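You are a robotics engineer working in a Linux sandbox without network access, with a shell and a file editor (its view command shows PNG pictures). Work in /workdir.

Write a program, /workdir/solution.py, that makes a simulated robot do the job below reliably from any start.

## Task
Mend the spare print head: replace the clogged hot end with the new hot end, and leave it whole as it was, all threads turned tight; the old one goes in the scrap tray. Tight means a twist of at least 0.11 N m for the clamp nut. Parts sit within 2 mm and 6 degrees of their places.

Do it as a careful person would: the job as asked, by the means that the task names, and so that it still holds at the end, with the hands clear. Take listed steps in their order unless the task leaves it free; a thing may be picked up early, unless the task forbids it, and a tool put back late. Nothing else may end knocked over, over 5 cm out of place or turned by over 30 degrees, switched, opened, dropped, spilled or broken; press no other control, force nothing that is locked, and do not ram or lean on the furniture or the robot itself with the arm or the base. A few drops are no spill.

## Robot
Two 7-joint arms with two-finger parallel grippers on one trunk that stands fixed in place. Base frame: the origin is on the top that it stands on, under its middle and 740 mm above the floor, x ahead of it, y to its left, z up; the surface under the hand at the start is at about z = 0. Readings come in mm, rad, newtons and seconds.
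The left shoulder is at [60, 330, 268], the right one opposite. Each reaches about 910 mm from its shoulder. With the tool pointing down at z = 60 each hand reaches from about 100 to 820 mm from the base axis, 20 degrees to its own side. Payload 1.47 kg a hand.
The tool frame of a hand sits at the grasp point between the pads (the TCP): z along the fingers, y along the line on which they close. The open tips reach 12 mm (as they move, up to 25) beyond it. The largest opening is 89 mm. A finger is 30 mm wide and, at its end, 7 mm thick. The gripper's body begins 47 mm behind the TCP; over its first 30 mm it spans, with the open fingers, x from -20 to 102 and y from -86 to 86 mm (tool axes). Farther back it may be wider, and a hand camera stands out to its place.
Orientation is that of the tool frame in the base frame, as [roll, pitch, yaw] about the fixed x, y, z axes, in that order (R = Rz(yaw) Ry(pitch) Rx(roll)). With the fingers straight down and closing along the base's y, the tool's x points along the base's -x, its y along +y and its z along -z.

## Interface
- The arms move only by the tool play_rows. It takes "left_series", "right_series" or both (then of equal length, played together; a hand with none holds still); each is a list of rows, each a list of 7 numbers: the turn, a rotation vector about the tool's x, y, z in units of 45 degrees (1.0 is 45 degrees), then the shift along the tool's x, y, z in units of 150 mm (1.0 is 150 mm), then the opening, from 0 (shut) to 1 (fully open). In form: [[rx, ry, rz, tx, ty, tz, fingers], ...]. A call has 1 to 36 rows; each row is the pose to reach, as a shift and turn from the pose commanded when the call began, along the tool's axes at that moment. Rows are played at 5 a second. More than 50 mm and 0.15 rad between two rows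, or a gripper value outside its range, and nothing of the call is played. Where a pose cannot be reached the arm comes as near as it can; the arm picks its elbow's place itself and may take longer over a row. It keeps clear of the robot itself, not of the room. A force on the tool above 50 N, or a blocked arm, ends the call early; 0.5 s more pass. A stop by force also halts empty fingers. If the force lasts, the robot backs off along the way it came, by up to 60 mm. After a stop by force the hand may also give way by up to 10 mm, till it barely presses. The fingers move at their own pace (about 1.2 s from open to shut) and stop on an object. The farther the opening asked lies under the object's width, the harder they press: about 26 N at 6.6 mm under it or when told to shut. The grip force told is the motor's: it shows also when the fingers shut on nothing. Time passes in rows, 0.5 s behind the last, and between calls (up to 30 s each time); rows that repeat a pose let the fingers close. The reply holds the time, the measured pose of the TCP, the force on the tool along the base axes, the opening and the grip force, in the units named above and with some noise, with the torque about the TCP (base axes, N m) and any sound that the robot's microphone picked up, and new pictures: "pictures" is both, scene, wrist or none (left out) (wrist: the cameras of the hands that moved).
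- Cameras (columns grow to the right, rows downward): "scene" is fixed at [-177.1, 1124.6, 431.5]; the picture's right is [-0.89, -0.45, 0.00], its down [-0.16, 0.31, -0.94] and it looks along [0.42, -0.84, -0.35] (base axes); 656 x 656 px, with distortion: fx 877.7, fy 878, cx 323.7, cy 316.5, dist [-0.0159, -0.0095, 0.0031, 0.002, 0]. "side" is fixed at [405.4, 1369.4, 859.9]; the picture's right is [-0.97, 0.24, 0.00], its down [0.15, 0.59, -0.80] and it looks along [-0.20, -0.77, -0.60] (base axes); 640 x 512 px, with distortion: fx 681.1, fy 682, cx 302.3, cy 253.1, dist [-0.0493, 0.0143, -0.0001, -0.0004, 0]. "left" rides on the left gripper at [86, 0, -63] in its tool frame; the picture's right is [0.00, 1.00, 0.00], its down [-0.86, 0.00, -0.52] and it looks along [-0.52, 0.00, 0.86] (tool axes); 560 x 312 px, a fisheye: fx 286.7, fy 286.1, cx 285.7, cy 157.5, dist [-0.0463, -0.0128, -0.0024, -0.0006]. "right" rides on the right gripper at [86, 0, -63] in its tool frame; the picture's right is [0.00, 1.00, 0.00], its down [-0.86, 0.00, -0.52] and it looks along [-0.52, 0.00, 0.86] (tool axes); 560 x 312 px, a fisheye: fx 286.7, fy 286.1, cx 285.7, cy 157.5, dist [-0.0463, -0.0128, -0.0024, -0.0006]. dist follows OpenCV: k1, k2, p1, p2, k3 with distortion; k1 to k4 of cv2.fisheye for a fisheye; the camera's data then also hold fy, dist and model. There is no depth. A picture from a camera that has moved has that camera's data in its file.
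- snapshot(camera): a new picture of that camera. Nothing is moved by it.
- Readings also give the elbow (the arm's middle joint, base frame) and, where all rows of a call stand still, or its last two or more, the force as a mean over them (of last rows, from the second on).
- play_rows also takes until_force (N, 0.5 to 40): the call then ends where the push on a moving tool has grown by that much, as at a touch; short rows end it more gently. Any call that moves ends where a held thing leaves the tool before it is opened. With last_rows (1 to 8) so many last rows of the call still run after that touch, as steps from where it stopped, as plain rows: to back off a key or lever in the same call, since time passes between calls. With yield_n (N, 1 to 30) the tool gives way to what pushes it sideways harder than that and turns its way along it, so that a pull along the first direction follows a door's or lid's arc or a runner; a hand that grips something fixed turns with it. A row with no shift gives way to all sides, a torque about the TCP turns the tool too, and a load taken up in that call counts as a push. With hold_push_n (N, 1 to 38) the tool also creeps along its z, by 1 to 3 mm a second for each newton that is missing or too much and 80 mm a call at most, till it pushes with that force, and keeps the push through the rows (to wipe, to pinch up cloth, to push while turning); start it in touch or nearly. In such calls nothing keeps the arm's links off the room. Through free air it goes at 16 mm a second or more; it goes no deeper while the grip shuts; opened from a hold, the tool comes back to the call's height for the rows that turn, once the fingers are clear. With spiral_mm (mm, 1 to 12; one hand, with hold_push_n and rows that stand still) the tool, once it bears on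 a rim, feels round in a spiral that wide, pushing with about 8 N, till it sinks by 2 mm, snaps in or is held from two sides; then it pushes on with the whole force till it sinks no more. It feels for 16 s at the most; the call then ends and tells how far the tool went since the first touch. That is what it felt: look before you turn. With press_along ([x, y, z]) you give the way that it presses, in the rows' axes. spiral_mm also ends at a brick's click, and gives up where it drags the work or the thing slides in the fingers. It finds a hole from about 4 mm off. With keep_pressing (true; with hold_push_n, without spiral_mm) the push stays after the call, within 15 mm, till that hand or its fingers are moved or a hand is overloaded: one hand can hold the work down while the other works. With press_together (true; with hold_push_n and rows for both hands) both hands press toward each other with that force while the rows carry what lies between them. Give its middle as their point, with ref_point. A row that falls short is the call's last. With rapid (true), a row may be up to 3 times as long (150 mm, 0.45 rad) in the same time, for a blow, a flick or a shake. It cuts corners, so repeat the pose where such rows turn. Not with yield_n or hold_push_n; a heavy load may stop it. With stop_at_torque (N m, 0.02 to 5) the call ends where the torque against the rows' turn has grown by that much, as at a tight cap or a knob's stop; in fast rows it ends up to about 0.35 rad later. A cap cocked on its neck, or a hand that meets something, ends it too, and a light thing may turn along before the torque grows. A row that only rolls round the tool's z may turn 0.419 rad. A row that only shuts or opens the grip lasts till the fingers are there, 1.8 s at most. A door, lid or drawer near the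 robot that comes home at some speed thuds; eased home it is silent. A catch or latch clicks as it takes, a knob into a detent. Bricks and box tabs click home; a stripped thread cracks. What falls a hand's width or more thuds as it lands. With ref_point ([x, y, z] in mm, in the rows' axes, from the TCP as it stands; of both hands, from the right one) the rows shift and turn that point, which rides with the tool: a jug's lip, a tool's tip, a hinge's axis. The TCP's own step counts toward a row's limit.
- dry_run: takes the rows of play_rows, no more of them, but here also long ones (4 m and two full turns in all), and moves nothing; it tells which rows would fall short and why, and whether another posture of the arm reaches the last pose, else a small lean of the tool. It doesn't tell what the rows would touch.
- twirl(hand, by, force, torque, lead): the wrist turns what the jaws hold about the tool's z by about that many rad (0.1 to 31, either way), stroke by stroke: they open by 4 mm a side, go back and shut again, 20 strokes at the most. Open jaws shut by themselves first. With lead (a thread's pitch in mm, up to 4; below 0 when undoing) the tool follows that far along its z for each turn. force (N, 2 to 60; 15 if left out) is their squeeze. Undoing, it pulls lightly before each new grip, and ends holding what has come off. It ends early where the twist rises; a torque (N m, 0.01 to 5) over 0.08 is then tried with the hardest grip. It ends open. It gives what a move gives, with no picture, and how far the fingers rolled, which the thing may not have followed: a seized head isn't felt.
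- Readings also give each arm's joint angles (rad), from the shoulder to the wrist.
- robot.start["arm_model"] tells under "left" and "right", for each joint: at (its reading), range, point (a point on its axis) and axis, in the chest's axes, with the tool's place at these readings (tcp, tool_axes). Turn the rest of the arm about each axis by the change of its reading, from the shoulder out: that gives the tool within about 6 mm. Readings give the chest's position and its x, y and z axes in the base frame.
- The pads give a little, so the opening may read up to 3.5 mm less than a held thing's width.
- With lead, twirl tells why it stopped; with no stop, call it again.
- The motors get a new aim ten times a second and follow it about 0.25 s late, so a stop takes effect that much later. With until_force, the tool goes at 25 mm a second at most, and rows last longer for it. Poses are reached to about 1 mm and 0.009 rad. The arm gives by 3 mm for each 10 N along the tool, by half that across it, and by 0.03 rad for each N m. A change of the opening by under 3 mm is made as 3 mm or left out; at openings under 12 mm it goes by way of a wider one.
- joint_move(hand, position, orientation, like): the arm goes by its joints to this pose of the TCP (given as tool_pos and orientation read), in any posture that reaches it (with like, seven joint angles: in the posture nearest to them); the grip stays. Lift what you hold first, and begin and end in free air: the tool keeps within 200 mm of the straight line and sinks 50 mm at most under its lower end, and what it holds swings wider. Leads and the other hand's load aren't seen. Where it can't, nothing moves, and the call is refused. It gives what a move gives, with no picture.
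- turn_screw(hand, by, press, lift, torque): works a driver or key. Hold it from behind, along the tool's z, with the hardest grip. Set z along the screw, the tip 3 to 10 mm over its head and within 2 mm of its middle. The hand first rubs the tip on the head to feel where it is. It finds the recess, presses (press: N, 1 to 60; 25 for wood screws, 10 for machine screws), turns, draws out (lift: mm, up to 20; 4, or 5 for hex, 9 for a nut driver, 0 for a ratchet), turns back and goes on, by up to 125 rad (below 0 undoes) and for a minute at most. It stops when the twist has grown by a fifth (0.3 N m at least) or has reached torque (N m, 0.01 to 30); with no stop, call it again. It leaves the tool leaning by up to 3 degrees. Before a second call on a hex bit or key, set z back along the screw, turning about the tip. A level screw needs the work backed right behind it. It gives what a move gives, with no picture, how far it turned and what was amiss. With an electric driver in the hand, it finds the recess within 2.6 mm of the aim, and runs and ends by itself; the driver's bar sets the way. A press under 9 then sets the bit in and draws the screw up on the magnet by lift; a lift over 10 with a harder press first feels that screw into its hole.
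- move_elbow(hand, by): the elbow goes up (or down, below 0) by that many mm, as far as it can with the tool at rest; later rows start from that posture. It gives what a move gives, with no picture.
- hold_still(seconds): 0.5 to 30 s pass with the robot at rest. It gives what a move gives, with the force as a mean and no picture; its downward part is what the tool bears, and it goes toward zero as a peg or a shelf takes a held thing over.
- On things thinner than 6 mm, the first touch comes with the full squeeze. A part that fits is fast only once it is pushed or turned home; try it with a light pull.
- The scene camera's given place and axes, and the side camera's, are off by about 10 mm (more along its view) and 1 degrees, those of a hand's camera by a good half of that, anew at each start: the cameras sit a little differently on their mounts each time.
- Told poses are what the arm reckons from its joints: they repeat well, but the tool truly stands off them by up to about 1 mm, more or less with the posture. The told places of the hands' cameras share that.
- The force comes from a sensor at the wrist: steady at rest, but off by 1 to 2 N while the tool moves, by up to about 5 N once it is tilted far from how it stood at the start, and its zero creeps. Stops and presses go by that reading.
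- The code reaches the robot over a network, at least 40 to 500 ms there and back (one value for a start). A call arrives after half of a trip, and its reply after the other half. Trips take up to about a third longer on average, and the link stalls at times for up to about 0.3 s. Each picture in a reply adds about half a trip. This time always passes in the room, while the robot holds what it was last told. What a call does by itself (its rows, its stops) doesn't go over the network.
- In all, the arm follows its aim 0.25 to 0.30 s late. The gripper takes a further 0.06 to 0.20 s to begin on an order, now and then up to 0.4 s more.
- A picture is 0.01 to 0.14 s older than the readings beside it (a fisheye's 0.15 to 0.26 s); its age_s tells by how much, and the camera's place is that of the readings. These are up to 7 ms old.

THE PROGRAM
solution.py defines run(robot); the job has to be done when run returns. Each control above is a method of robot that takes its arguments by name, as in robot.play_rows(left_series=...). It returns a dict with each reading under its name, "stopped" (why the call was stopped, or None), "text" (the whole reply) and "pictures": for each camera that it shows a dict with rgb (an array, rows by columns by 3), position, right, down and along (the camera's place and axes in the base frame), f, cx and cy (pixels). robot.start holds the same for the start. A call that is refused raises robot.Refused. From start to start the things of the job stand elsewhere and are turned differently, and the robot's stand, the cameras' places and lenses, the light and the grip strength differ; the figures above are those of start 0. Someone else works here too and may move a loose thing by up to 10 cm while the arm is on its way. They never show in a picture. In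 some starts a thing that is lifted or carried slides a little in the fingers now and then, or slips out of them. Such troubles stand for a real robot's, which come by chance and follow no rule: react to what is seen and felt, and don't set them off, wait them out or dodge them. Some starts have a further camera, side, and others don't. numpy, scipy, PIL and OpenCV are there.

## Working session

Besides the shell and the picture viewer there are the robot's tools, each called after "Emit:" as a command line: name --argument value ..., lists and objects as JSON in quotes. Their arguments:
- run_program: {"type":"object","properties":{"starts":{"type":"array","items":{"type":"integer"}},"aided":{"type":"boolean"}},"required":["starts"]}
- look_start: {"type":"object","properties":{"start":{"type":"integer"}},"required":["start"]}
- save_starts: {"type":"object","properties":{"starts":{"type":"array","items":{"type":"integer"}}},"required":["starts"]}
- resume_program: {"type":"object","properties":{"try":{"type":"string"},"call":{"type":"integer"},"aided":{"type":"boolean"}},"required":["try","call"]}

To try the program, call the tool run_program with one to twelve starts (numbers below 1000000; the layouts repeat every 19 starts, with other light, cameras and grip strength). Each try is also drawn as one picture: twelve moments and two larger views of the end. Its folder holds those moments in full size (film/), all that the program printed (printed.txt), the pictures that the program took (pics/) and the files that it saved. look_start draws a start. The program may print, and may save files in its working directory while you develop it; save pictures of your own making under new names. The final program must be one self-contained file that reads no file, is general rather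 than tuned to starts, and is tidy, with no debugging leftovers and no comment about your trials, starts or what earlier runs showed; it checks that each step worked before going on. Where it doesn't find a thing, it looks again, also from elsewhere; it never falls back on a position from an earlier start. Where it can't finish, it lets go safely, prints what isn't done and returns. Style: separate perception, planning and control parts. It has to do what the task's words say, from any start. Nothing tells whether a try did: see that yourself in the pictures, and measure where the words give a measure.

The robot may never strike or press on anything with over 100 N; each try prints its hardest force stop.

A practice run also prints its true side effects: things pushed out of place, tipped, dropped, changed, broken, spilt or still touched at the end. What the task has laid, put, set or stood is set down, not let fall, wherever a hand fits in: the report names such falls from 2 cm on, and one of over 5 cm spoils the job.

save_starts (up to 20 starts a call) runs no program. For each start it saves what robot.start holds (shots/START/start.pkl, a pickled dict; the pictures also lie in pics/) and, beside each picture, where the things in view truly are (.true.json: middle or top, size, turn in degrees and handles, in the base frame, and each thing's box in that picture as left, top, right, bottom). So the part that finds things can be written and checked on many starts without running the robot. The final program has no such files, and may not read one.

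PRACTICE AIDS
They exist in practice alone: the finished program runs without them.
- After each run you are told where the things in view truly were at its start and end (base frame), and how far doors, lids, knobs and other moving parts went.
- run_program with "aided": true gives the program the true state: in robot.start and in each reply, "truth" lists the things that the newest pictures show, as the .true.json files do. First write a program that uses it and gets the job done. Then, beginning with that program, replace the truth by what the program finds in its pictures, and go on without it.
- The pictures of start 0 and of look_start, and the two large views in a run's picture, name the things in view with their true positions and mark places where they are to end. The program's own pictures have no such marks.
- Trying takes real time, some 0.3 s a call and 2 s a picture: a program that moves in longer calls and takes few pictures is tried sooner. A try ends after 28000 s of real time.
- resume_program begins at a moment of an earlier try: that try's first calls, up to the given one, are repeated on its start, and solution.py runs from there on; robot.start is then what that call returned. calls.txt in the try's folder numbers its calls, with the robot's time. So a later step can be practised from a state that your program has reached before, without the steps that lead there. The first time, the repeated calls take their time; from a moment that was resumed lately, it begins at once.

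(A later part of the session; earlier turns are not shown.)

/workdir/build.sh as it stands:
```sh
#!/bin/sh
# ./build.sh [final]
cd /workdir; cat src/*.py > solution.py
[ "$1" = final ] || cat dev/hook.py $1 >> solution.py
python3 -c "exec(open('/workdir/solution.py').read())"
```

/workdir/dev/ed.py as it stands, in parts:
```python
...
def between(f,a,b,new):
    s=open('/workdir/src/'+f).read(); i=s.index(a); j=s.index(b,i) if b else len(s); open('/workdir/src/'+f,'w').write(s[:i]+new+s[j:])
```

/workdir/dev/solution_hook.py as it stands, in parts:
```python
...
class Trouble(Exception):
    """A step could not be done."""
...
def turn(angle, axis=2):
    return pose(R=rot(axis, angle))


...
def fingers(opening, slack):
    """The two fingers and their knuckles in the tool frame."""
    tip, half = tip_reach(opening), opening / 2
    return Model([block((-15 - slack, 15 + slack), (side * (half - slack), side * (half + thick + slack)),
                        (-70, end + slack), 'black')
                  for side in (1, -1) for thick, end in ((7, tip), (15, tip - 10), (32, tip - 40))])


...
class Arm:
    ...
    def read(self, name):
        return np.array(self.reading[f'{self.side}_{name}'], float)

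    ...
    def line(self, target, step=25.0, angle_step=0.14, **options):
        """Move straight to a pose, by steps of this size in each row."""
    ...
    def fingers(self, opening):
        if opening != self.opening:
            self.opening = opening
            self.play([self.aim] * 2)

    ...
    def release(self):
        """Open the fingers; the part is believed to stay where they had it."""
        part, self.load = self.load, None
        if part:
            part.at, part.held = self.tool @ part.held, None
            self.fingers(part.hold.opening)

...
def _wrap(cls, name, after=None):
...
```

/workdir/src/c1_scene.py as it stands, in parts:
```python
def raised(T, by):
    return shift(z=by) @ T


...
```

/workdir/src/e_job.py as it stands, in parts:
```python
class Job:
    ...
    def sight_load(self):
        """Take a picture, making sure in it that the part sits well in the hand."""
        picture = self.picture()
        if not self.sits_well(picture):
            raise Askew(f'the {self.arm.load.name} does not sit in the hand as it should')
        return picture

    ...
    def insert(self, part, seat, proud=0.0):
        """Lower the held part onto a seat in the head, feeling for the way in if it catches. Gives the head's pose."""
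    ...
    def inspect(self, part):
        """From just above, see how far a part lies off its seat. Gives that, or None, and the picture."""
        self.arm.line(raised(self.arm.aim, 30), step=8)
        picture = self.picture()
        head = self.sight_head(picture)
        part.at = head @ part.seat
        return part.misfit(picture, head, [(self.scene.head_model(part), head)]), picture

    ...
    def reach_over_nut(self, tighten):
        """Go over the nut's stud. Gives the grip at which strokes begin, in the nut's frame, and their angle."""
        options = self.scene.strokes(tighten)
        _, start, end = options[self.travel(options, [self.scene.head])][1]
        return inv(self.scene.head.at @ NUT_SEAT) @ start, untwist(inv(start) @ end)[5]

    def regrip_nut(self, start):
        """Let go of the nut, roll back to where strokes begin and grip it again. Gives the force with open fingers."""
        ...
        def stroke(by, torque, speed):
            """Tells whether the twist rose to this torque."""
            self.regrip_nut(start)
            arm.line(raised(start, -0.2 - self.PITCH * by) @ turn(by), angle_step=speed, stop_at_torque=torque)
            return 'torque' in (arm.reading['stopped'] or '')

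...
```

```bash
cd /workdir && for s in 209 210 211 212 213 214 215 216 217 218 219 220; do echo == $s; grep -A200 'fit_nut' runs/030_start$s/log.txt | grep 'stop_' | tail -4 | sed -e 's/ q \[[^]]*\]//' | cut -c1-220; done; cat dev/fin.py; ls runs/030_start210
```

```text
== 209
  #459 t915 p20 {'stop_': 0.07}[253.0, 355.9, 96.8] yaw -49 w 20.7 F [0.1, -0.2, -0.1] Mz -0.03  err [-0.1, -0.3, 0.0]
  #463 t924 p20 {'stop_': 0.07}[252.7, 355.9, 97.2] yaw 42 w 21.1 F [-0.6, 0.2, 0.4] Mz -0.05 stopped in row 8 (left hand): the torque grew by the amount asked err [-0.4, -0.3, 0.4]
  #467 t932 p31 {'stop_': 0.187}[252.8, 356.0, 97.1] yaw 88 w 20.7 F [1.2, 0.4, 0.0] Mz 0.05 stopped in row 7 (left hand): the torque grew by the amount asked err [-0.3, -0.2, 0.1]
  #471 t938 p22 {'stop_': 0.132}[252.8, 356.1, 96.8] yaw 100 w 21.1 F [0.1, -0.8, -0.3] Mz -0.17 stopped in row 2 (left hand): the torque grew by the amount asked err [-0.3, -0.1, -0.2]
== 210
  #365 t799 p20 {'stop_': 0.07}[252.8, 355.5, 98.1] yaw -129 w 21.1 F [-2.6, -4.7, 4.5] Mz -0.01  err [-0.3, -0.7, 0.8]
  #369 t808 p20 {'stop_': 0.07}[253.3, 355.9, 98.2] yaw -38 w 21.1 F [-1.3, -1.7, 1.7] Mz -0.11 stopped in row 8 (left hand): the torque grew by the amount asked err [0.2, -0.3, 0.9]
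  #373 t818 p31 {'stop_': 0.187}[253.3, 356.1, 97.8] yaw 5 w 20.8 F [-0.6, -0.3, 0.2] Mz -0.04 stopped in row 9 (left hand): the torque grew by the amount asked err [0.2, -0.1, 0.4]
  #377 t824 p21 {'stop_': 0.132}[253.3, 356.1, 97.8] yaw 20 w 21.1 F [-0.8, -0.7, 1.0] Mz -0.21 stopped in row 2 (left hand): the torque grew by the amount asked err [0.2, -0.1, 0.3]
== 211
  #404 t847 p20 {'stop_': 0.07}[139.4, -134.6, 97.2] yaw -44 w 21.2 F [-2.3, -2.4, 1.0] Mz 0.02  err [-0.2, 0.2, 0.2]
  #408 t855 p20 {'stop_': 0.07}[139.6, -134.7, 97.4] yaw 41 w 20.8 F [-0.6, -0.1, 0.4] Mz -0.04 stopped in row 10 (right hand): the torque grew by the amount asked err [-0.0, 0.1, 0.4]
  #412 t864 p31 {'stop_': 0.187}[139.4, -134.7, 97.8] yaw 90 w 20.8 F [-0.6, 0.2, 0.5] Mz -0.10 stopped in row 8 (right hand): the torque grew by the amount asked err [-0.2, 0.1, 0.6]
  #416 t870 p21 {'stop_': 0.132}[139.4, -134.6, 97.9] yaw 105 w 21.2 F [0.0, 0.0, 0.6] Mz -0.13 stopped in row 3 (right hand): the torque grew by the amount asked err [-0.2, 0.2, 0.6]
== 212
  #375 t860 p20 {'stop_': 0.07}[252.4, 356.9, 96.4] yaw -49 w 20.9 F [-4.9, 3.3, 0.8] Mz 0.00  err [-1.2, 1.0, -0.4]
  #379 t870 p20 {'stop_': 0.07}[252.5, 355.7, 96.7] yaw 33 w 21.2 F [-0.1, 0.6, -0.5] Mz -0.07 stopped in row 11 (left hand): the torque grew by the amount asked err [-1.1, -0.2, -0.1]
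  #383 t880 p31 {'stop_': 0.187}[253.0, 356.2, 97.1] yaw 76 w 20.9 F [0.4, 0.1, -0.3] Mz -0.12 stopped in row 12 (left hand): the torque grew by the amount asked err [-0.6, 0.3, 0.1]
  #387 t887 p21 {'stop_': 0.132}[253.3, 356.1, 97.1] yaw 99 w 20.9 F [0.4, 0.8, -0.4] Mz -0.15 stopped in row 3 (left hand): the torque grew by the amount asked err [-0.3, 0.2, 0.0]
== 213
  #414 t869 p21 {'stop_': 0.132}[253.0, 355.8, 97.4] yaw -14 w 20.9 F [0.2, -0.6, 1.5] Mz 0.00  err [-0.2, -0.2, 0.1]
  #418 t875 p20 {'stop_': 0.07}[253.0, 356.1, 97.5] yaw 10 w 20.9 F [-0.5, 0.0, 0.3] Mz -0.10 stopped in row 3 (left hand): the torque grew by the amount asked err [-0.2, 0.1, 0.5]
  #422 t890 p31 {'stop_': 0.187}[252.6, 356.3, 97.2] yaw -48 w 21.2 F [0.4, -0.7, 0.7] Mz 0.05  err [-0.6, 0.3, -0.0]
  #426 t899 p21 {'stop_': 0.132}[253.1, 356.1, 97.3] yaw 7 w 20.9 F [-0.2, -0.5, 0.5] Mz -0.08 stopped in row 8 (left hand): the torque grew by the amount asked err [-0.1, 0.1, 0.0]
== 214
  #353 t816 p20 {'stop_': 0.07}[254.3, 256.1, 97.7] yaw -70 w 20.7 F [6.5, -0.4, 0.0] Mz 0.00  err [2.1, -0.2, 0.6]
  #357 t826 p20 {'stop_': 0.07}[253.4, 255.5, 97.7] yaw 15 w 20.7 F [0.1, -2.3, 0.9] Mz -0.08 stopped in row 10 (left hand): the torque grew by the amount asked err [1.2, -0.8, 0.6]
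  #361 t835 p31 {'stop_': 0.187}[254.0, 255.7, 97.8] yaw 68 w 21.1 F [0.9, -1.2, 0.3] Mz -0.06 stopped in row 6 (left hand): the torque grew by the amount asked err [1.8, -0.6, 0.6]
  #365 t841 p22 {'stop_': 0.132}[254.1, 255.7, 97.5] yaw 79 w 20.7 F [0.9, -0.3, 0.1] Mz -0.08 stopped in row 2 (left hand): the torque grew by the amount asked err [1.9, -0.6, 0.2]
== 215
  #433 t954 p20 {'stop_': 0.07}[139.1, -64.2, 97.1] yaw -44 w 20.8 F [-3.7, 0.4, -0.7] Mz 0.03  err [-0.2, 0.3, 0.2]
  #437 t964 p20 {'stop_': 0.07}[139.0, -64.9, 96.9] yaw 48 w 21.1 F [0.2, -1.6, 0.4] Mz -0.04 stopped in row 9 (right hand): the torque grew by the amount asked err [-0.3, -0.4, 0.0]
  #441 t973 p31 {'stop_': 0.187}[139.5, -63.9, 97.5] yaw 89 w 20.8 F [-0.5, -1.8, 0.2] Mz -0.08 stopped in row 9 (right hand): the torque grew by the amount asked err [0.2, 0.6, 0.4]
  #445 t980 p21 {'stop_': 0.132}[139.5, -64.2, 97.5] yaw 105 w 21.1 F [-0.5, -0.8, -0.9] Mz -0.10 stopped in row 2 (right hand): the torque grew by the amount asked err [0.2, 0.3, 0.4]
== 216
  #402 t736 p16 {'stop_': 0.07}[97.6, 95.5, 96.6] yaw 65 w 21.2 F [-0.3, 0.3, -0.5] Mz -0.02  err [0.5, -0.2, -0.2]
  #406 t744 p16 {'stop_': 0.07}[97.4, 95.5, 96.5] yaw 90 w 21.2 F [0.5, -0.1, -0.6] Mz 0.01 stopped in row 14 (left hand): the torque grew by the amount asked err [0.3, -0.2, -0.3]
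  #410 t752 p31 {'stop_': 0.187}[96.8, 95.4, 97.8] yaw 170 w 21.2 F [-0.1, 0.1, -0.3] Mz -0.08 stopped in row 5 (left hand): the torque grew by the amount asked err [-0.3, -0.3, 0.9]
  #414 t757 p22 {'stop_': 0.132}[96.9, 95.3, 97.6] yaw 178 w 20.8 F [0.0, -0.9, -0.6] Mz -0.14 stopped in row 3 (left hand): the torque grew by the amount asked err [-0.2, -0.4, 0.6]
== 217
  #408 t770 p20 {'stop_': 0.07}[253.2, 256.0, 97.6] yaw -69 w 21.2 F [-0.1, -0.2, 0.0] Mz 0.00  err [0.1, 0.2, 0.6]
  #412 t778 p20 {'stop_': 0.07}[252.7, 255.9, 97.5] yaw 15 w 20.7 F [-0.3, 0.1, 0.0] Mz -0.07 stopped in row 10 (left hand): the torque grew by the amount asked err [-0.4, 0.1, 0.5]
  #416 t794 p31 {'stop_': 0.187}[253.3, 256.1, 97.5] yaw 12 w 21.2 F [0.2, -0.1, -0.1] Mz 0.10  err [0.2, 0.3, 0.3]
  #420 t799 p21 {'stop_': 0.132}[253.1, 255.7, 97.2] yaw 80 w 21.2 F [-0.3, -0.1, 0.2] Mz 0.00 stopped in row 2 (left hand): the torque grew by the amount asked err [0.0, -0.1, -0.1]
== 218
  #382 t736 p20 {'stop_': 0.07}[253.3, 156.3, 97.6] yaw -149 w 20.8 F [-0.6, -0.3, 0.0] Mz -0.01  err [0.5, 0.1, 0.3]
  #386 t744 p20 {'stop_': 0.07}[252.6, 156.1, 97.4] yaw -78 w 21.2 F [-0.8, -0.5, 0.3] Mz -0.07 stopped in row 11 (left hand): the torque grew by the amount asked err [-0.2, -0.1, 0.1]
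  #390 t752 p31 {'stop_': 0.187}[252.6, 156.0, 97.9] yaw -16 w 20.8 F [-0.4, 0.8, 0.5] Mz -0.02 stopped in row 8 (left hand): the torque grew by the amount asked err [-0.2, -0.2, 0.4]
  #394 t758 p22 {'stop_': 0.132}[252.3, 155.9, 97.9] yaw -0 w 21.2 F [-0.4, 1.2, 1.1] Mz -0.03 stopped in row 2 (left hand): the torque grew by the amount asked err [-0.5, -0.3, 0.3]
== 219
  #341 t673 p20 {'stop_': 0.07}[252.8, 256.4, 97.1] yaw -69 w 20.7 F [-0.6, -0.2, 0.8] Mz -0.05  err [0.1, 0.3, 0.3]
  #345 t682 p20 {'stop_': 0.07}[252.6, 256.2, 97.5] yaw 11 w 20.7 F [-0.5, -0.1, 0.3] Mz -0.14 stopped in row 11 (left hand): the torque grew by the amount asked err [-0.1, 0.1, 0.7]
  #349 t688 p31 {'stop_': 0.187}[252.8, 256.1, 97.3] yaw 74 w 20.7 F [1.0, 0.0, -0.1] Mz -0.15 stopped in row 4 (left hand): the torque grew by the amount asked err [0.1, 0.0, 0.3]
  #353 t694 p21 {'stop_': 0.132}[252.8, 256.1, 97.1] yaw 78 w 20.7 F [1.0, 0.6, -0.2] Mz -0.14 stopped in row 3 (left hand): the torque grew by the amount asked err [0.1, 0.0, 0.0]
== 220
  #384 t709 p20 {'stop_': 0.07}[252.8, 356.1, 97.0] yaw -29 w 21.3 F [-2.4, 3.0, 1.4] Mz -0.01  err [-0.7, 0.1, 0.2]
  #388 t717 p20 {'stop_': 0.07}[252.9, 355.8, 97.4] yaw 64 w 20.7 F [-0.3, -0.2, 0.4] Mz -0.05 stopped in row 8 (left hand): the torque grew by the amount asked err [-0.6, -0.2, 0.6]
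  #392 t730 p31 {'stop_': 0.187}[253.2, 356.2, 96.9] yaw 65 w 20.7 F [-0.3, 0.7, 0.5] Mz -0.07 stopped in row 25 (left hand): the torque grew by the amount asked err [-0.3, 0.2, -0.0]
  #396 t736 p21 {'stop_': 0.132}[253.2, 355.6, 97.4] yaw 119 w 21.3 F [-0.2, -0.2, 0.3] Mz -0.16 stopped in row 2 (left hand): the torque grew by the amount asked err [-0.3, -0.4, 0.4]
import pickle,glob,sys,re
for d in sorted(sum((glob.glob(f'/workdir/runs/{a}*/pics.pkl') for a in sys.argv[1:]),[])):
    D=pickle.load(open(d,'rb')); last={}
    for p in D['pics']:
        for t in p['truth'] or []: last[t['name']]=t
    L=open(d.replace('pics.pkl','log.txt')).read().split('\n')
    mz=[re.search(r'Mz (\S+)',l).group(1)+('*' if 'stopped in' in l else '') for l in L if "'stop_': 0.1" in l][-3:]
    print(d.split('/')[-2],*[(n.split()[0],last[n]['centre'][2],last[n]['tilt']) for n in ('new hot end','fan shroud','clamp nut') if n in last],mz)
calls.txt
film
film.png
log.txt
pics
pics.pkl
printed.txt
solution.py
```

Emit:
resume_program --try "030_start210" --call 365 --aided true

```text
start 210: the program ran to its end; ended at 996 s after 167 calls; force stops 0; side effects: ph nut is still touched; picture: runs/033_start210/film.png
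truly, at the start (base frame, mm): new hot end middle [196.0, 146.0, 11.0], turned 154.0 degrees; fan shroud middle [228.0, 370.0, 50.0], turned -90.0 degrees; clamp nut middle [253.0, 356.0, 70.0], turned -90.0 degrees; clogged hot end middle [209.0, 370.0, 44.0], turned -90.0 degrees; scrap top [230.0, 570.0, 4.0], turned -87.0 degrees; ball bearing middle [290.0, -14.0, 16.0], turned -90.0 degrees; ball bearing middle [289.0, -48.0, 15.0], turned 0.0 degrees; ball bearing middle [289.0, -88.0, 15.0], turned 0.0 degrees; ball bearing middle [289.0, -128.0, 15.0], turned 0.0 degrees; scrap tray middle [230.0, 570.0, 13.0], turned -87.0 degrees; leaflet middle [479.0, -280.0, 133.0], turned -90.0 degrees; axle pin middle [141.0, -30.0, 7.0], turned -170.0 degrees; axle pin middle [141.0, -90.0, 7.0], turned -175.0 degrees; axle pin middle [142.0, -150.0, 7.0], turned -180.0 degrees
truly, at the end (base frame, mm): new hot end middle [210.0, 370.0, 44.0], turned -90.0 degrees; fan shroud middle [228.0, 370.0, 50.0], turned -90.0 degrees; clamp nut middle [253.0, 356.0, 70.0], turned -7.0 degrees; clogged hot end middle [231.0, 570.0, 15.0], turned 3.0 degrees; scrap top [230.0, 570.0, 4.0], turned -87.0 degrees; leaflet middle [448.0, 431.0, 133.0], turned -101.0 degrees; scrap tray middle [230.0, 570.0, 13.0], turned -87.0 degrees; ball bearing middle [290.0, -14.0, 16.0], turned -90.0 degrees; axle pin middle [141.0, -30.0, 7.0], turned -170.0 degrees; ball bearing middle [289.0, -48.0, 15.0], turned 0.0 degrees; platter middle [260.0, -480.0, 11.0], turned -90.0 degrees; leaflet middle [479.0, -280.0, 133.0], turned -90.0 degrees
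.0, 44.0], 'size': [22.0, 67.0, 22.0], 'yaw': -90.0, 'tilt': 0, 'foot_top_z': [33.0, 55.0]}, {'name': 'fan shroud', 'centre': [228.0, 370.0, 50.0], 'size': [44.0, 66.0, 38.0], 'yaw': -90.0, 'tilt': 0, 'foot_top_z': [31.0, 69.0]}, {'name': 'clamp nut', 'centre': [253.0, 356.0, 70.0], 'size': [21.0, 21.0, 22.0], 'yaw': 69.0, 'tilt': 0, 'foot_top_z': [59.0, 81.0]}, {'name': 'clogged hot end', 'centre': [231.0, 570.0, 15.0], 'size': [22.0, 67.0, 22.0], 'yaw': 3.0, 'tilt': 7, 'foot_top_z': [3.0, 27.0]}, {'name': 'scrap', 'top': [230.0, 570.0, 4.0], 'size': [124.0, 94.0], 'yaw': -87.0}, {'name': 'leaflet', 'centre': [448.0, 431.0, 133.0], 'size': [420.0, 193.0, 265.0], 'yaw': -101.0, 'tilt': 0, 'foot_top_z': [0.0, 265.0]}, {'name': 'scrap tray', 'centre': [230.0, 570.0, 13.0], 'size': [130.0, 100.0, 25.0], 'yaw': -87.0, 'tilt': 0, 'foot_top_z': [0.0, 25.0]}, {'name': 'ball bearing', 'centre': [290.0, -14.0, 16.0], 'size': [22.0, 22.0, 7.0], 'yaw': -90.0, 'tilt': 0, 'foot_top_z': [12.0, 19.0]}, {'name': 'ball bearing', 'centre': [289.0, -48.0, 15.0], 'size': [22.0, 22.0, 7.0], 'yaw': 0.0, 'tilt': 90, 'foot_top_z': [3.0, 27.0]}]
18:66.0/-5 15:63.0/-5 12:61.0/-4 9:58.0/-5 6:55.0/-4 3:52.0/-5 0:49.0/-5 -3:47.0/-4 -5:44.0/-6 -8:41.0/-1 -11:38.0/-1 -14:35.0/-6 -17:32.0/-3 -20:29.0/-5 -22:27.0/-6 -25:24.0/-1 -28:21.0/-2 -31:18.0/-2 -34:16.0/-4 -37:13.0/-5 -40:10.0/-1 -43:7.0/4 -45:5.0/4 -48:2.0/9 -51:0.0/4 -54:-2.0/9 -57:-3.0/14 -60:-5.0/9 -62:-7.0/10 -65:-9.0/18 -68:-10.0/13 -71:-12.0/15 -74:-14.0/10 -76:-15.0/15 -79:-15.0/11 -82:-15.0/-1
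0.04 0.187 m0 -0.03 ->17 -0.18 stopped in row 3 (left hand):  nut -15.0 []
0.04 0.187 m0 -0.15 ->19 -0.18 stopped in row 2 (left hand):  nut -15.0 []
0.14 0.15 m0 0.1 ->17 -0.13 stopped in row 2 (left hand):  nut -16.0 []
0.14 0.2 m0 -0.03 ->18 -0.14 stopped in row 2 (left hand):  nut -16.0 []
0.14 0.25 m0 -0.05 ->12 -0.11 stopped in row 3 (left hand):  nut -17.0 []
0.14 0.3 m0 0.04 ->-117 -0.02 None nut -21.0 []
0.14 0.4 m0 -0.08 ->-118 0.09 None nut -23.0 []
0.4 0.25 m0 -0.22 ->6 -0.19 stopped in row 2 (left hand):  nut -17.0 []
0.4 0.3 m0 -0.05 ->-34 -0.19 stopped in row 3 (left hand):  nut -19.0 []
0.4 0.4 m0 0.07 ->-118 0.16 None nut -20.0 []
0.4 0.6 m0 0.02 ->-118 0.13 None nut -22.0 []
0.4 1 m0 -0.19 ->-118 0.0 None nut -23.0 []
-115:-23.0/-19 -112:-22.0/-10 -109:-22.0/-17 -106:-22.0/-15 -104:-21.0/-18 -101:-21.0/-11 -98:-20.0/-18 -95:-19.0/-14 -92:-18.0/-15 -89:-16.0/-12 -86:-14.0/-23 -83:-12.0/-19 -81:-10.0/-18 -78:-8.0/-21
```

```bash
cd /workdir && head -3 runs/030_start210/calls.txt | cut -c1-300; sed -n 360,366p runs/030_start210/calls.txt | cut -c1-300; python3 - <<'E'
import pickle,glob
for d in sorted(glob.glob('/workdir/runs/030*/pics.pkl')):
    D=pickle.load(open(d,'rb')); 
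    ys=[[t['yaw'] for t in p['truth'] or [] if t['name']=='clamp nut'] for p in D['pics']]
    hs=[[t['yaw'] for t in p['truth'] or [] if t['name']=='fan shroud'] for p in D['pics']]
    print(d.split('/')[-2],[y for y in ys if y][0],[y for y in ys if y][-1],[y for y in hs if y][-1])
E
```

```text
1 1.5 s play_rows
2 3.0 s play_rows
3 4.6 s joint_move
360 780.5 s play_rows
361 786.6 s play_rows
362 788.2 s play_rows
363 790.9 s play_rows
364 792.7 s play_rows
365 799.2 s play_rows
366 801.1 s play_rows
030_start209 [-90.0] [95.0] [-90.0]
030_start210 [-90.0] [-3.0] [-90.0]
030_start211 [-45.0] [175.0] [-45.0]
030_start212 [-90.0] [87.0] [-90.0]
030_start213 [-90.0] [-1.0] [-90.0]
030_start214 [-90.0] [90.0] [-90.0]
030_start215 [-45.0] [122.0] [-45.0]
030_start216 [90.0] [172.0] [90.0]
030_start217 [-90.0] [28.0] [-90.0]
030_start218 [-90.0] [20.0] [-90.0]
030_start219 [-90.0] [67.0] [-90.0]
030_start220 [-90.0] [79.0] [-90.0]
```

```bash
cd /workdir && cat > solution.py <<'E'
import numpy as np
O=31/88.7
def run(robot):
    def rows(a,step,g,tail=1):
        n=int(np.ceil(abs(a)/step)); return [[0,0,a*k/n/(np.pi/4),0,0,0,g] for k in list(range(1,n+1))+[n]*tail]
    def mv(a,step,g,tail=1,**k): return robot.play_rows(left_series=rows(a,step,g,tail),**k)
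    def grip(g): return robot.play_rows(left_series=[[0]*6+[g]]*2)
    def yaw():
        t=[t for t in robot.snapshot(camera='left')['truth'] if t['name']=='clamp nut']
        return t[0]['yaw'] if t else None
    def mz(r): return r['left_moment'][2]
    def ty(r): return np.degrees(r['left_orientation'][2])
    def back(to=20):
        r=grip(O); r=mv(np.radians(ty(r)-to),0.4,O)
        print('open',[mz(r)]+[mz(robot.hold_still(seconds=s)) for s in (0.5,0.5,0.5,1,1,2,2)])
        r=grip(0); print('shut',r['left_grip_force'],[mz(r)]+[mz(robot.hold_still(seconds=s)) for s in (0.5,0.5,1)],yaw()); return r
    back(); r=mv(2.6,0.14,0,stop_at_torque=0.07); print(ty(r),mz(r),yaw())
    for i in range(3):
        back(); r=mv(2.6,0.14,0,stop_at_torque=0.45); print('firm',ty(r),mz(r),r['stopped'],yaw())
    for step,tail in ((0.05,4),(0.1,4)):
        back(); out=[]
        for i in range(20):
            r=mv(step,step,0,tail); h=robot.hold_still(seconds=1); out.append('%.0f:%.0f/%.0f'%(ty(r),100*mz(r),100*mz(h)))
        print(' '.join(out),yaw())
    print(r['text']); print(h['text'])
    grip(O); print(yaw())
E
```

```text
(no output)
```

Emit:
resume_program --try "030_start213" --call 390 --aided true

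```text
start 213: the program ran to its end; ended at 1102 s after 176 calls; force stops 0; side effects: none; picture: runs/034_start213/film.png
truly, at the start (base frame, mm): new hot end middle [235.0, 264.0, 11.0], turned 48.0 degrees; fan shroud middle [228.0, 370.0, 50.0], turned -90.0 degrees; clamp nut middle [253.0, 356.0, 70.0], turned -90.0 degrees; clogged hot end middle [209.0, 370.0, 44.0], turned -90.0 degrees; scrap top [230.0, 570.0, 4.0], turned -87.0 degrees; ball bearing middle [290.0, -14.0, 16.0], turned -90.0 degrees; ball bearing middle [289.0, -48.0, 15.0], turned 0.0 degrees; ball bearing middle [289.0, -88.0, 15.0], turned 0.0 degrees; ball bearing middle [289.0, -128.0, 15.0], turned 0.0 degrees; leaflet middle [479.0, -280.0, 133.0], turned -90.0 degrees; scrap tray middle [230.0, 570.0, 13.0], turned -87.0 degrees; axle pin middle [141.0, -30.0, 7.0], turned -170.0 degrees
truly, at the end (base frame, mm): new hot end middle [210.0, 370.0, 44.0], turned -90.0 degrees; fan shroud middle [228.0, 370.0, 50.0], turned -90.0 degrees; clamp nut middle [253.0, 356.0, 70.0], turned -2.0 degrees; clogged hot end middle [231.0, 570.0, 15.0], turned 3.0 degrees; scrap top [230.0, 570.0, 4.0], turned -87.0 degrees; leaflet middle [413.0, 430.0, 133.0], turned -85.0 degrees; scrap tray middle [230.0, 570.0, 13.0], turned -87.0 degrees; ball bearing middle [290.0, -14.0, 16.0], turned -90.0 degrees; axle pin middle [141.0, -30.0, 7.0], turned -170.0 degrees; ball bearing middle [289.0, -48.0, 15.0], turned 0.0 degrees; platter middle [260.0, -480.0, 11.0], turned -90.0 degrees; leaflet middle [479.0, -280.0, 133.0], turned -90.0 degrees
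.0
firm -128.6863207863829 0.11 None 5.0
open [-0.01, -0.02, -0.01, -0.01, -0.01, -0.01, -0.01, -0.01]
shut 19.9 [0.0, 0.01, 0.0, 0.03] 5.0
firm -128.80091234540907 0.03 None 4.0
open [-0.01, -0.01, -0.01, -0.01, -0.01, -0.01, -0.01, -0.01]
shut 20.5 [0.01, 0.01, 0.03, 0.03] 4.0
firm -129.0873912429745 -0.02 None 3.0
open [-0.02, -0.02, -0.02, -0.02, -0.01, -0.01, -0.02, -0.02]
shut 20.3 [-0.04, -0.09, -0.02, 0.0] 3.0
17:2/-7 14:7/-1 11:6/-7 9:9/4 6:-2/-1 3:-4/6 -0:9/-8 -3:1/-2 -6:-2/-3 -8:3/0 -11:4/9 -14:4/2 -17:11/-3 -20:-4/4 -23:6/-1 -26:3/-5 -29:0/1 -31:0/2 -34:2/0 -37:0/4 0.0
open [-0.02, -0.02, -0.01, -0.02, -0.02, -0.02, -0.01, -0.02]
shut 19.8 [0.0, -0.04, 0.01, -0.08] 1.0
14:-7/3 8:-3/-10 3:5/6 -3:-8/-2 -9:9/3 -14:3/-3 -20:3/1 -26:-2/-4 -32:-3/-4 -37:2/0 -43:3/0 -49:-2/-3 -55:1/-3 -60:5/4 -66:3/0 -72:-2/-3 -77:-4/-4 -83:0/0 -89:2/3 -95:4/-5 -2.0
time: 1098.5
left_tool_pos: [252.9, 355.5, 96.9]
left_orientation: [-3.138, 0.004, -1.651]
left_wrist_force: [-1.4, 1.7, 0.5]
left_mean force: [-0.9, 1.35, 0.38]
left_moment: [0.14, 0.15, 0.04]
left_grip_width: 21.2
left_grip_force: 20.0
left_joint angles: [1.689, 0.503, -2.115, 2.721, -2.527, -0.792, 0.548]
left_elbow: [91.0, 207.8, 538.2]
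right_tool_pos: [319.9, -479.6, 419.3]
right_orientation: [-3.14, 0.004, -3.138]
right_wrist_force: [0.0, 0.2, -0.5]
right_mean force: [0.08, 0.25, -0.62]
right_moment: [-0.05, 0.01, -0.01]
right_grip_width: 88.7
right_grip_force: 0.0
right_joint angles: [-0.988, -0.581, 0.291, 1.984, 0.161, 1.714, 2.421]
right_elbow: [7.2, -223.0, 540.9]
left joints allow a turn about the tool's z of: [4.189, -3.316]
chest position: [0.2, 0.0, 267.8]
chest axes: [[1.0, 0.0, 0.0], [0.0, 1.0, 0.0], [0.0, 0.0, 1.0]]
time: 1100.2
left_tool_pos: [252.9, 355.4, 96.9]
left_orientation: [-3.138, 0.004, -1.651]
left_wrist_force: [-1.1, 1.8, 0.3]
left_mean force: [-1.11, 1.63, 0.37]
left_moment: [0.14, 0.12, -0.05]
left_grip_width: 21.2
left_grip_force: 19.6
left_joint angles: [1.689, 0.503, -2.115, 2.721, -2.527, -0.792, 0.546]
left_elbow: [91.0, 207.8, 538.2]
right_tool_pos: [319.9, -479.6, 419.3]
right_orientation: [-3.14, 0.004, -3.138]
right_wrist_force: [0.1, 0.3, -0.6]
right_mean force: [0.04, 0.24, -0.61]
right_moment: [-0.08, 0.02, 0.0]
right_grip_width: 88.7
right_grip_force: 0.1
right_joint angles: [-0.988, -0.581, 0.291, 1.984, 0.161, 1.714, 2.421]
right_elbow: [7.2, -223.0, 540.9]
chest position: [0.2, 0.0, 267.8]
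chest axes: [[1.0, 0.0, 0.0], [0.0, 1.0, 0.0], [0.0, 0.0, 1.0]]
-2.0
```

```bash
cd /workdir && python3 - <<'E'
exec(open('/workdir/dev/ed.py').read())
f='e_job.py'
import inspect
print(open('/workdir/dev/ed.py').read())
E
```

```text
def sub(f,a,b,n=1):
    s=open('/workdir/src/'+f).read(); assert s.count(a)>=1,(f,a); open('/workdir/src/'+f,'w').write(s.replace(a,b) if n==0 else s.replace(a,b,n))
def between(f,a,b,new):
    s=open('/workdir/src/'+f).read(); i=s.index(a); j=s.index(b,i) if b else len(s); open('/workdir/src/'+f,'w').write(s[:i]+new+s[j:])
```

```bash
cd /workdir && python3 - <<'E'
exec(open('/workdir/dev/ed.py').read())
f='e_job.py'
between(f,"    def fit_nut(self, nut):","    # ---- Ending",'''    def stroke(self, start, angle, torque, speed=0.14):
        """Turn the nut on by one stroke. Tells whether the twist rose to this torque."""
        self.regrip_nut(start)
        self.arm.line(raised(start, -0.2 - self.PITCH * angle) @ turn(angle), angle_step=speed, stop_at_torque=torque)
        return 'torque' in (self.arm.reading['stopped'] or '')

    def tighten(self, start, angle):
        """Run the nut down and draw it up as far as the fingers can. Tells whether it was felt to be tight."""
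        for _ in range(int(60 / angle)):
            if self.stroke(start, angle, 0.07):
                break
        felt = 0
        for _ in range(8):
            felt += self.stroke(start, min(angle, 1.0), 1.2 * self.TIGHT, 0.03)
            # A stop springs back a little, so firm strokes follow, in which the fingers slip like a clutch.
            for _ in range(int(np.ceil(7 / angle))):
                self.stroke(start, angle, 4 * self.TIGHT)
            if felt == 3:
                break
        return felt > 0

    def fit_nut(self, nut):
        arm = self.arm
        grip, angle = self.reach_over_nut(tighten=True)
        self.sight_load()
        stud = self.insert(nut, NUT_SEAT @ grip @ inv(nut.grip), proud=5) @ NUT_SEAT
        arm.line(stud @ turn(-angle) @ inv(stud) @ raised(arm.aim, -1), angle_step=0.1, stop_at_torque=0.1)
        arm.release()
        nut.seated = True
        tight = self.tighten(stud @ grip, angle)
        arm.fingers(nut.hold.opening)
        misfit, _ = self.inspect(nut)
        down = misfit is not None and misfit[2] < 2
        if down and not tight:
            raise Trouble('the clamp nut cannot be felt to be tight')
        return down

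''')
E
cat > dev/p4.py <<'E'

def _nut_yaw(job, *a):
    if 'truth' not in job.robot.start: return ''
    r = job.robot.snapshot(camera=job.arm.side)
    y = [(t['yaw'], t['centre'][2]) for t in r['truth'] if t['name'] == 'clamp nut']
    return 'NUT %s grip %.0f' % (y, job.arm.read('grip_force'))
_wrap(Job, 'stroke', _nut_yaw)
E
./build.sh dev/p4.py && grep -n "def strokes" -A16 src/c1_scene.py
```

```text
248:    def strokes(self, tighten):
249-        """Ways to turn the nut: over it, at the start of a stroke, and at its end."""
250-        nut = self.head.at @ NUT_SEAT
251-        return [((2.6 - span) * 2, [above(start), start, start @ turn(span if tighten else -span)])
252-                for span in (2.6, 2.0, 1.5, 1.0, 0.6) for start in [nut @ turn(yaw) @ self.nut.grip for yaw in compass(18)]]
253-
254-    def room(self, part, points):
255-        """How far points are from all that is neither bare bench nor this part."""
256-        boxes = [thing.box() for thing in self.standing(part)] + self.head_boxes()
257-        return np.min([self.bench.room(points)] + [beside(box, points) for box in boxes], axis=0)
258-
259-    def crowding(self, points):
260-        """The cost of working at points close to an arm's base."""
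261-        return sum(np.maximum(0, 240 - norm(points[:, :2] - shoulder[:2], axis=1)) / 25 for shoulder in self.shoulders)
262-
263-    def sweeps(self, part):
264-        """Ways to push a part into the open with the shut fingers: over the start, behind the part, and at the end."""
```

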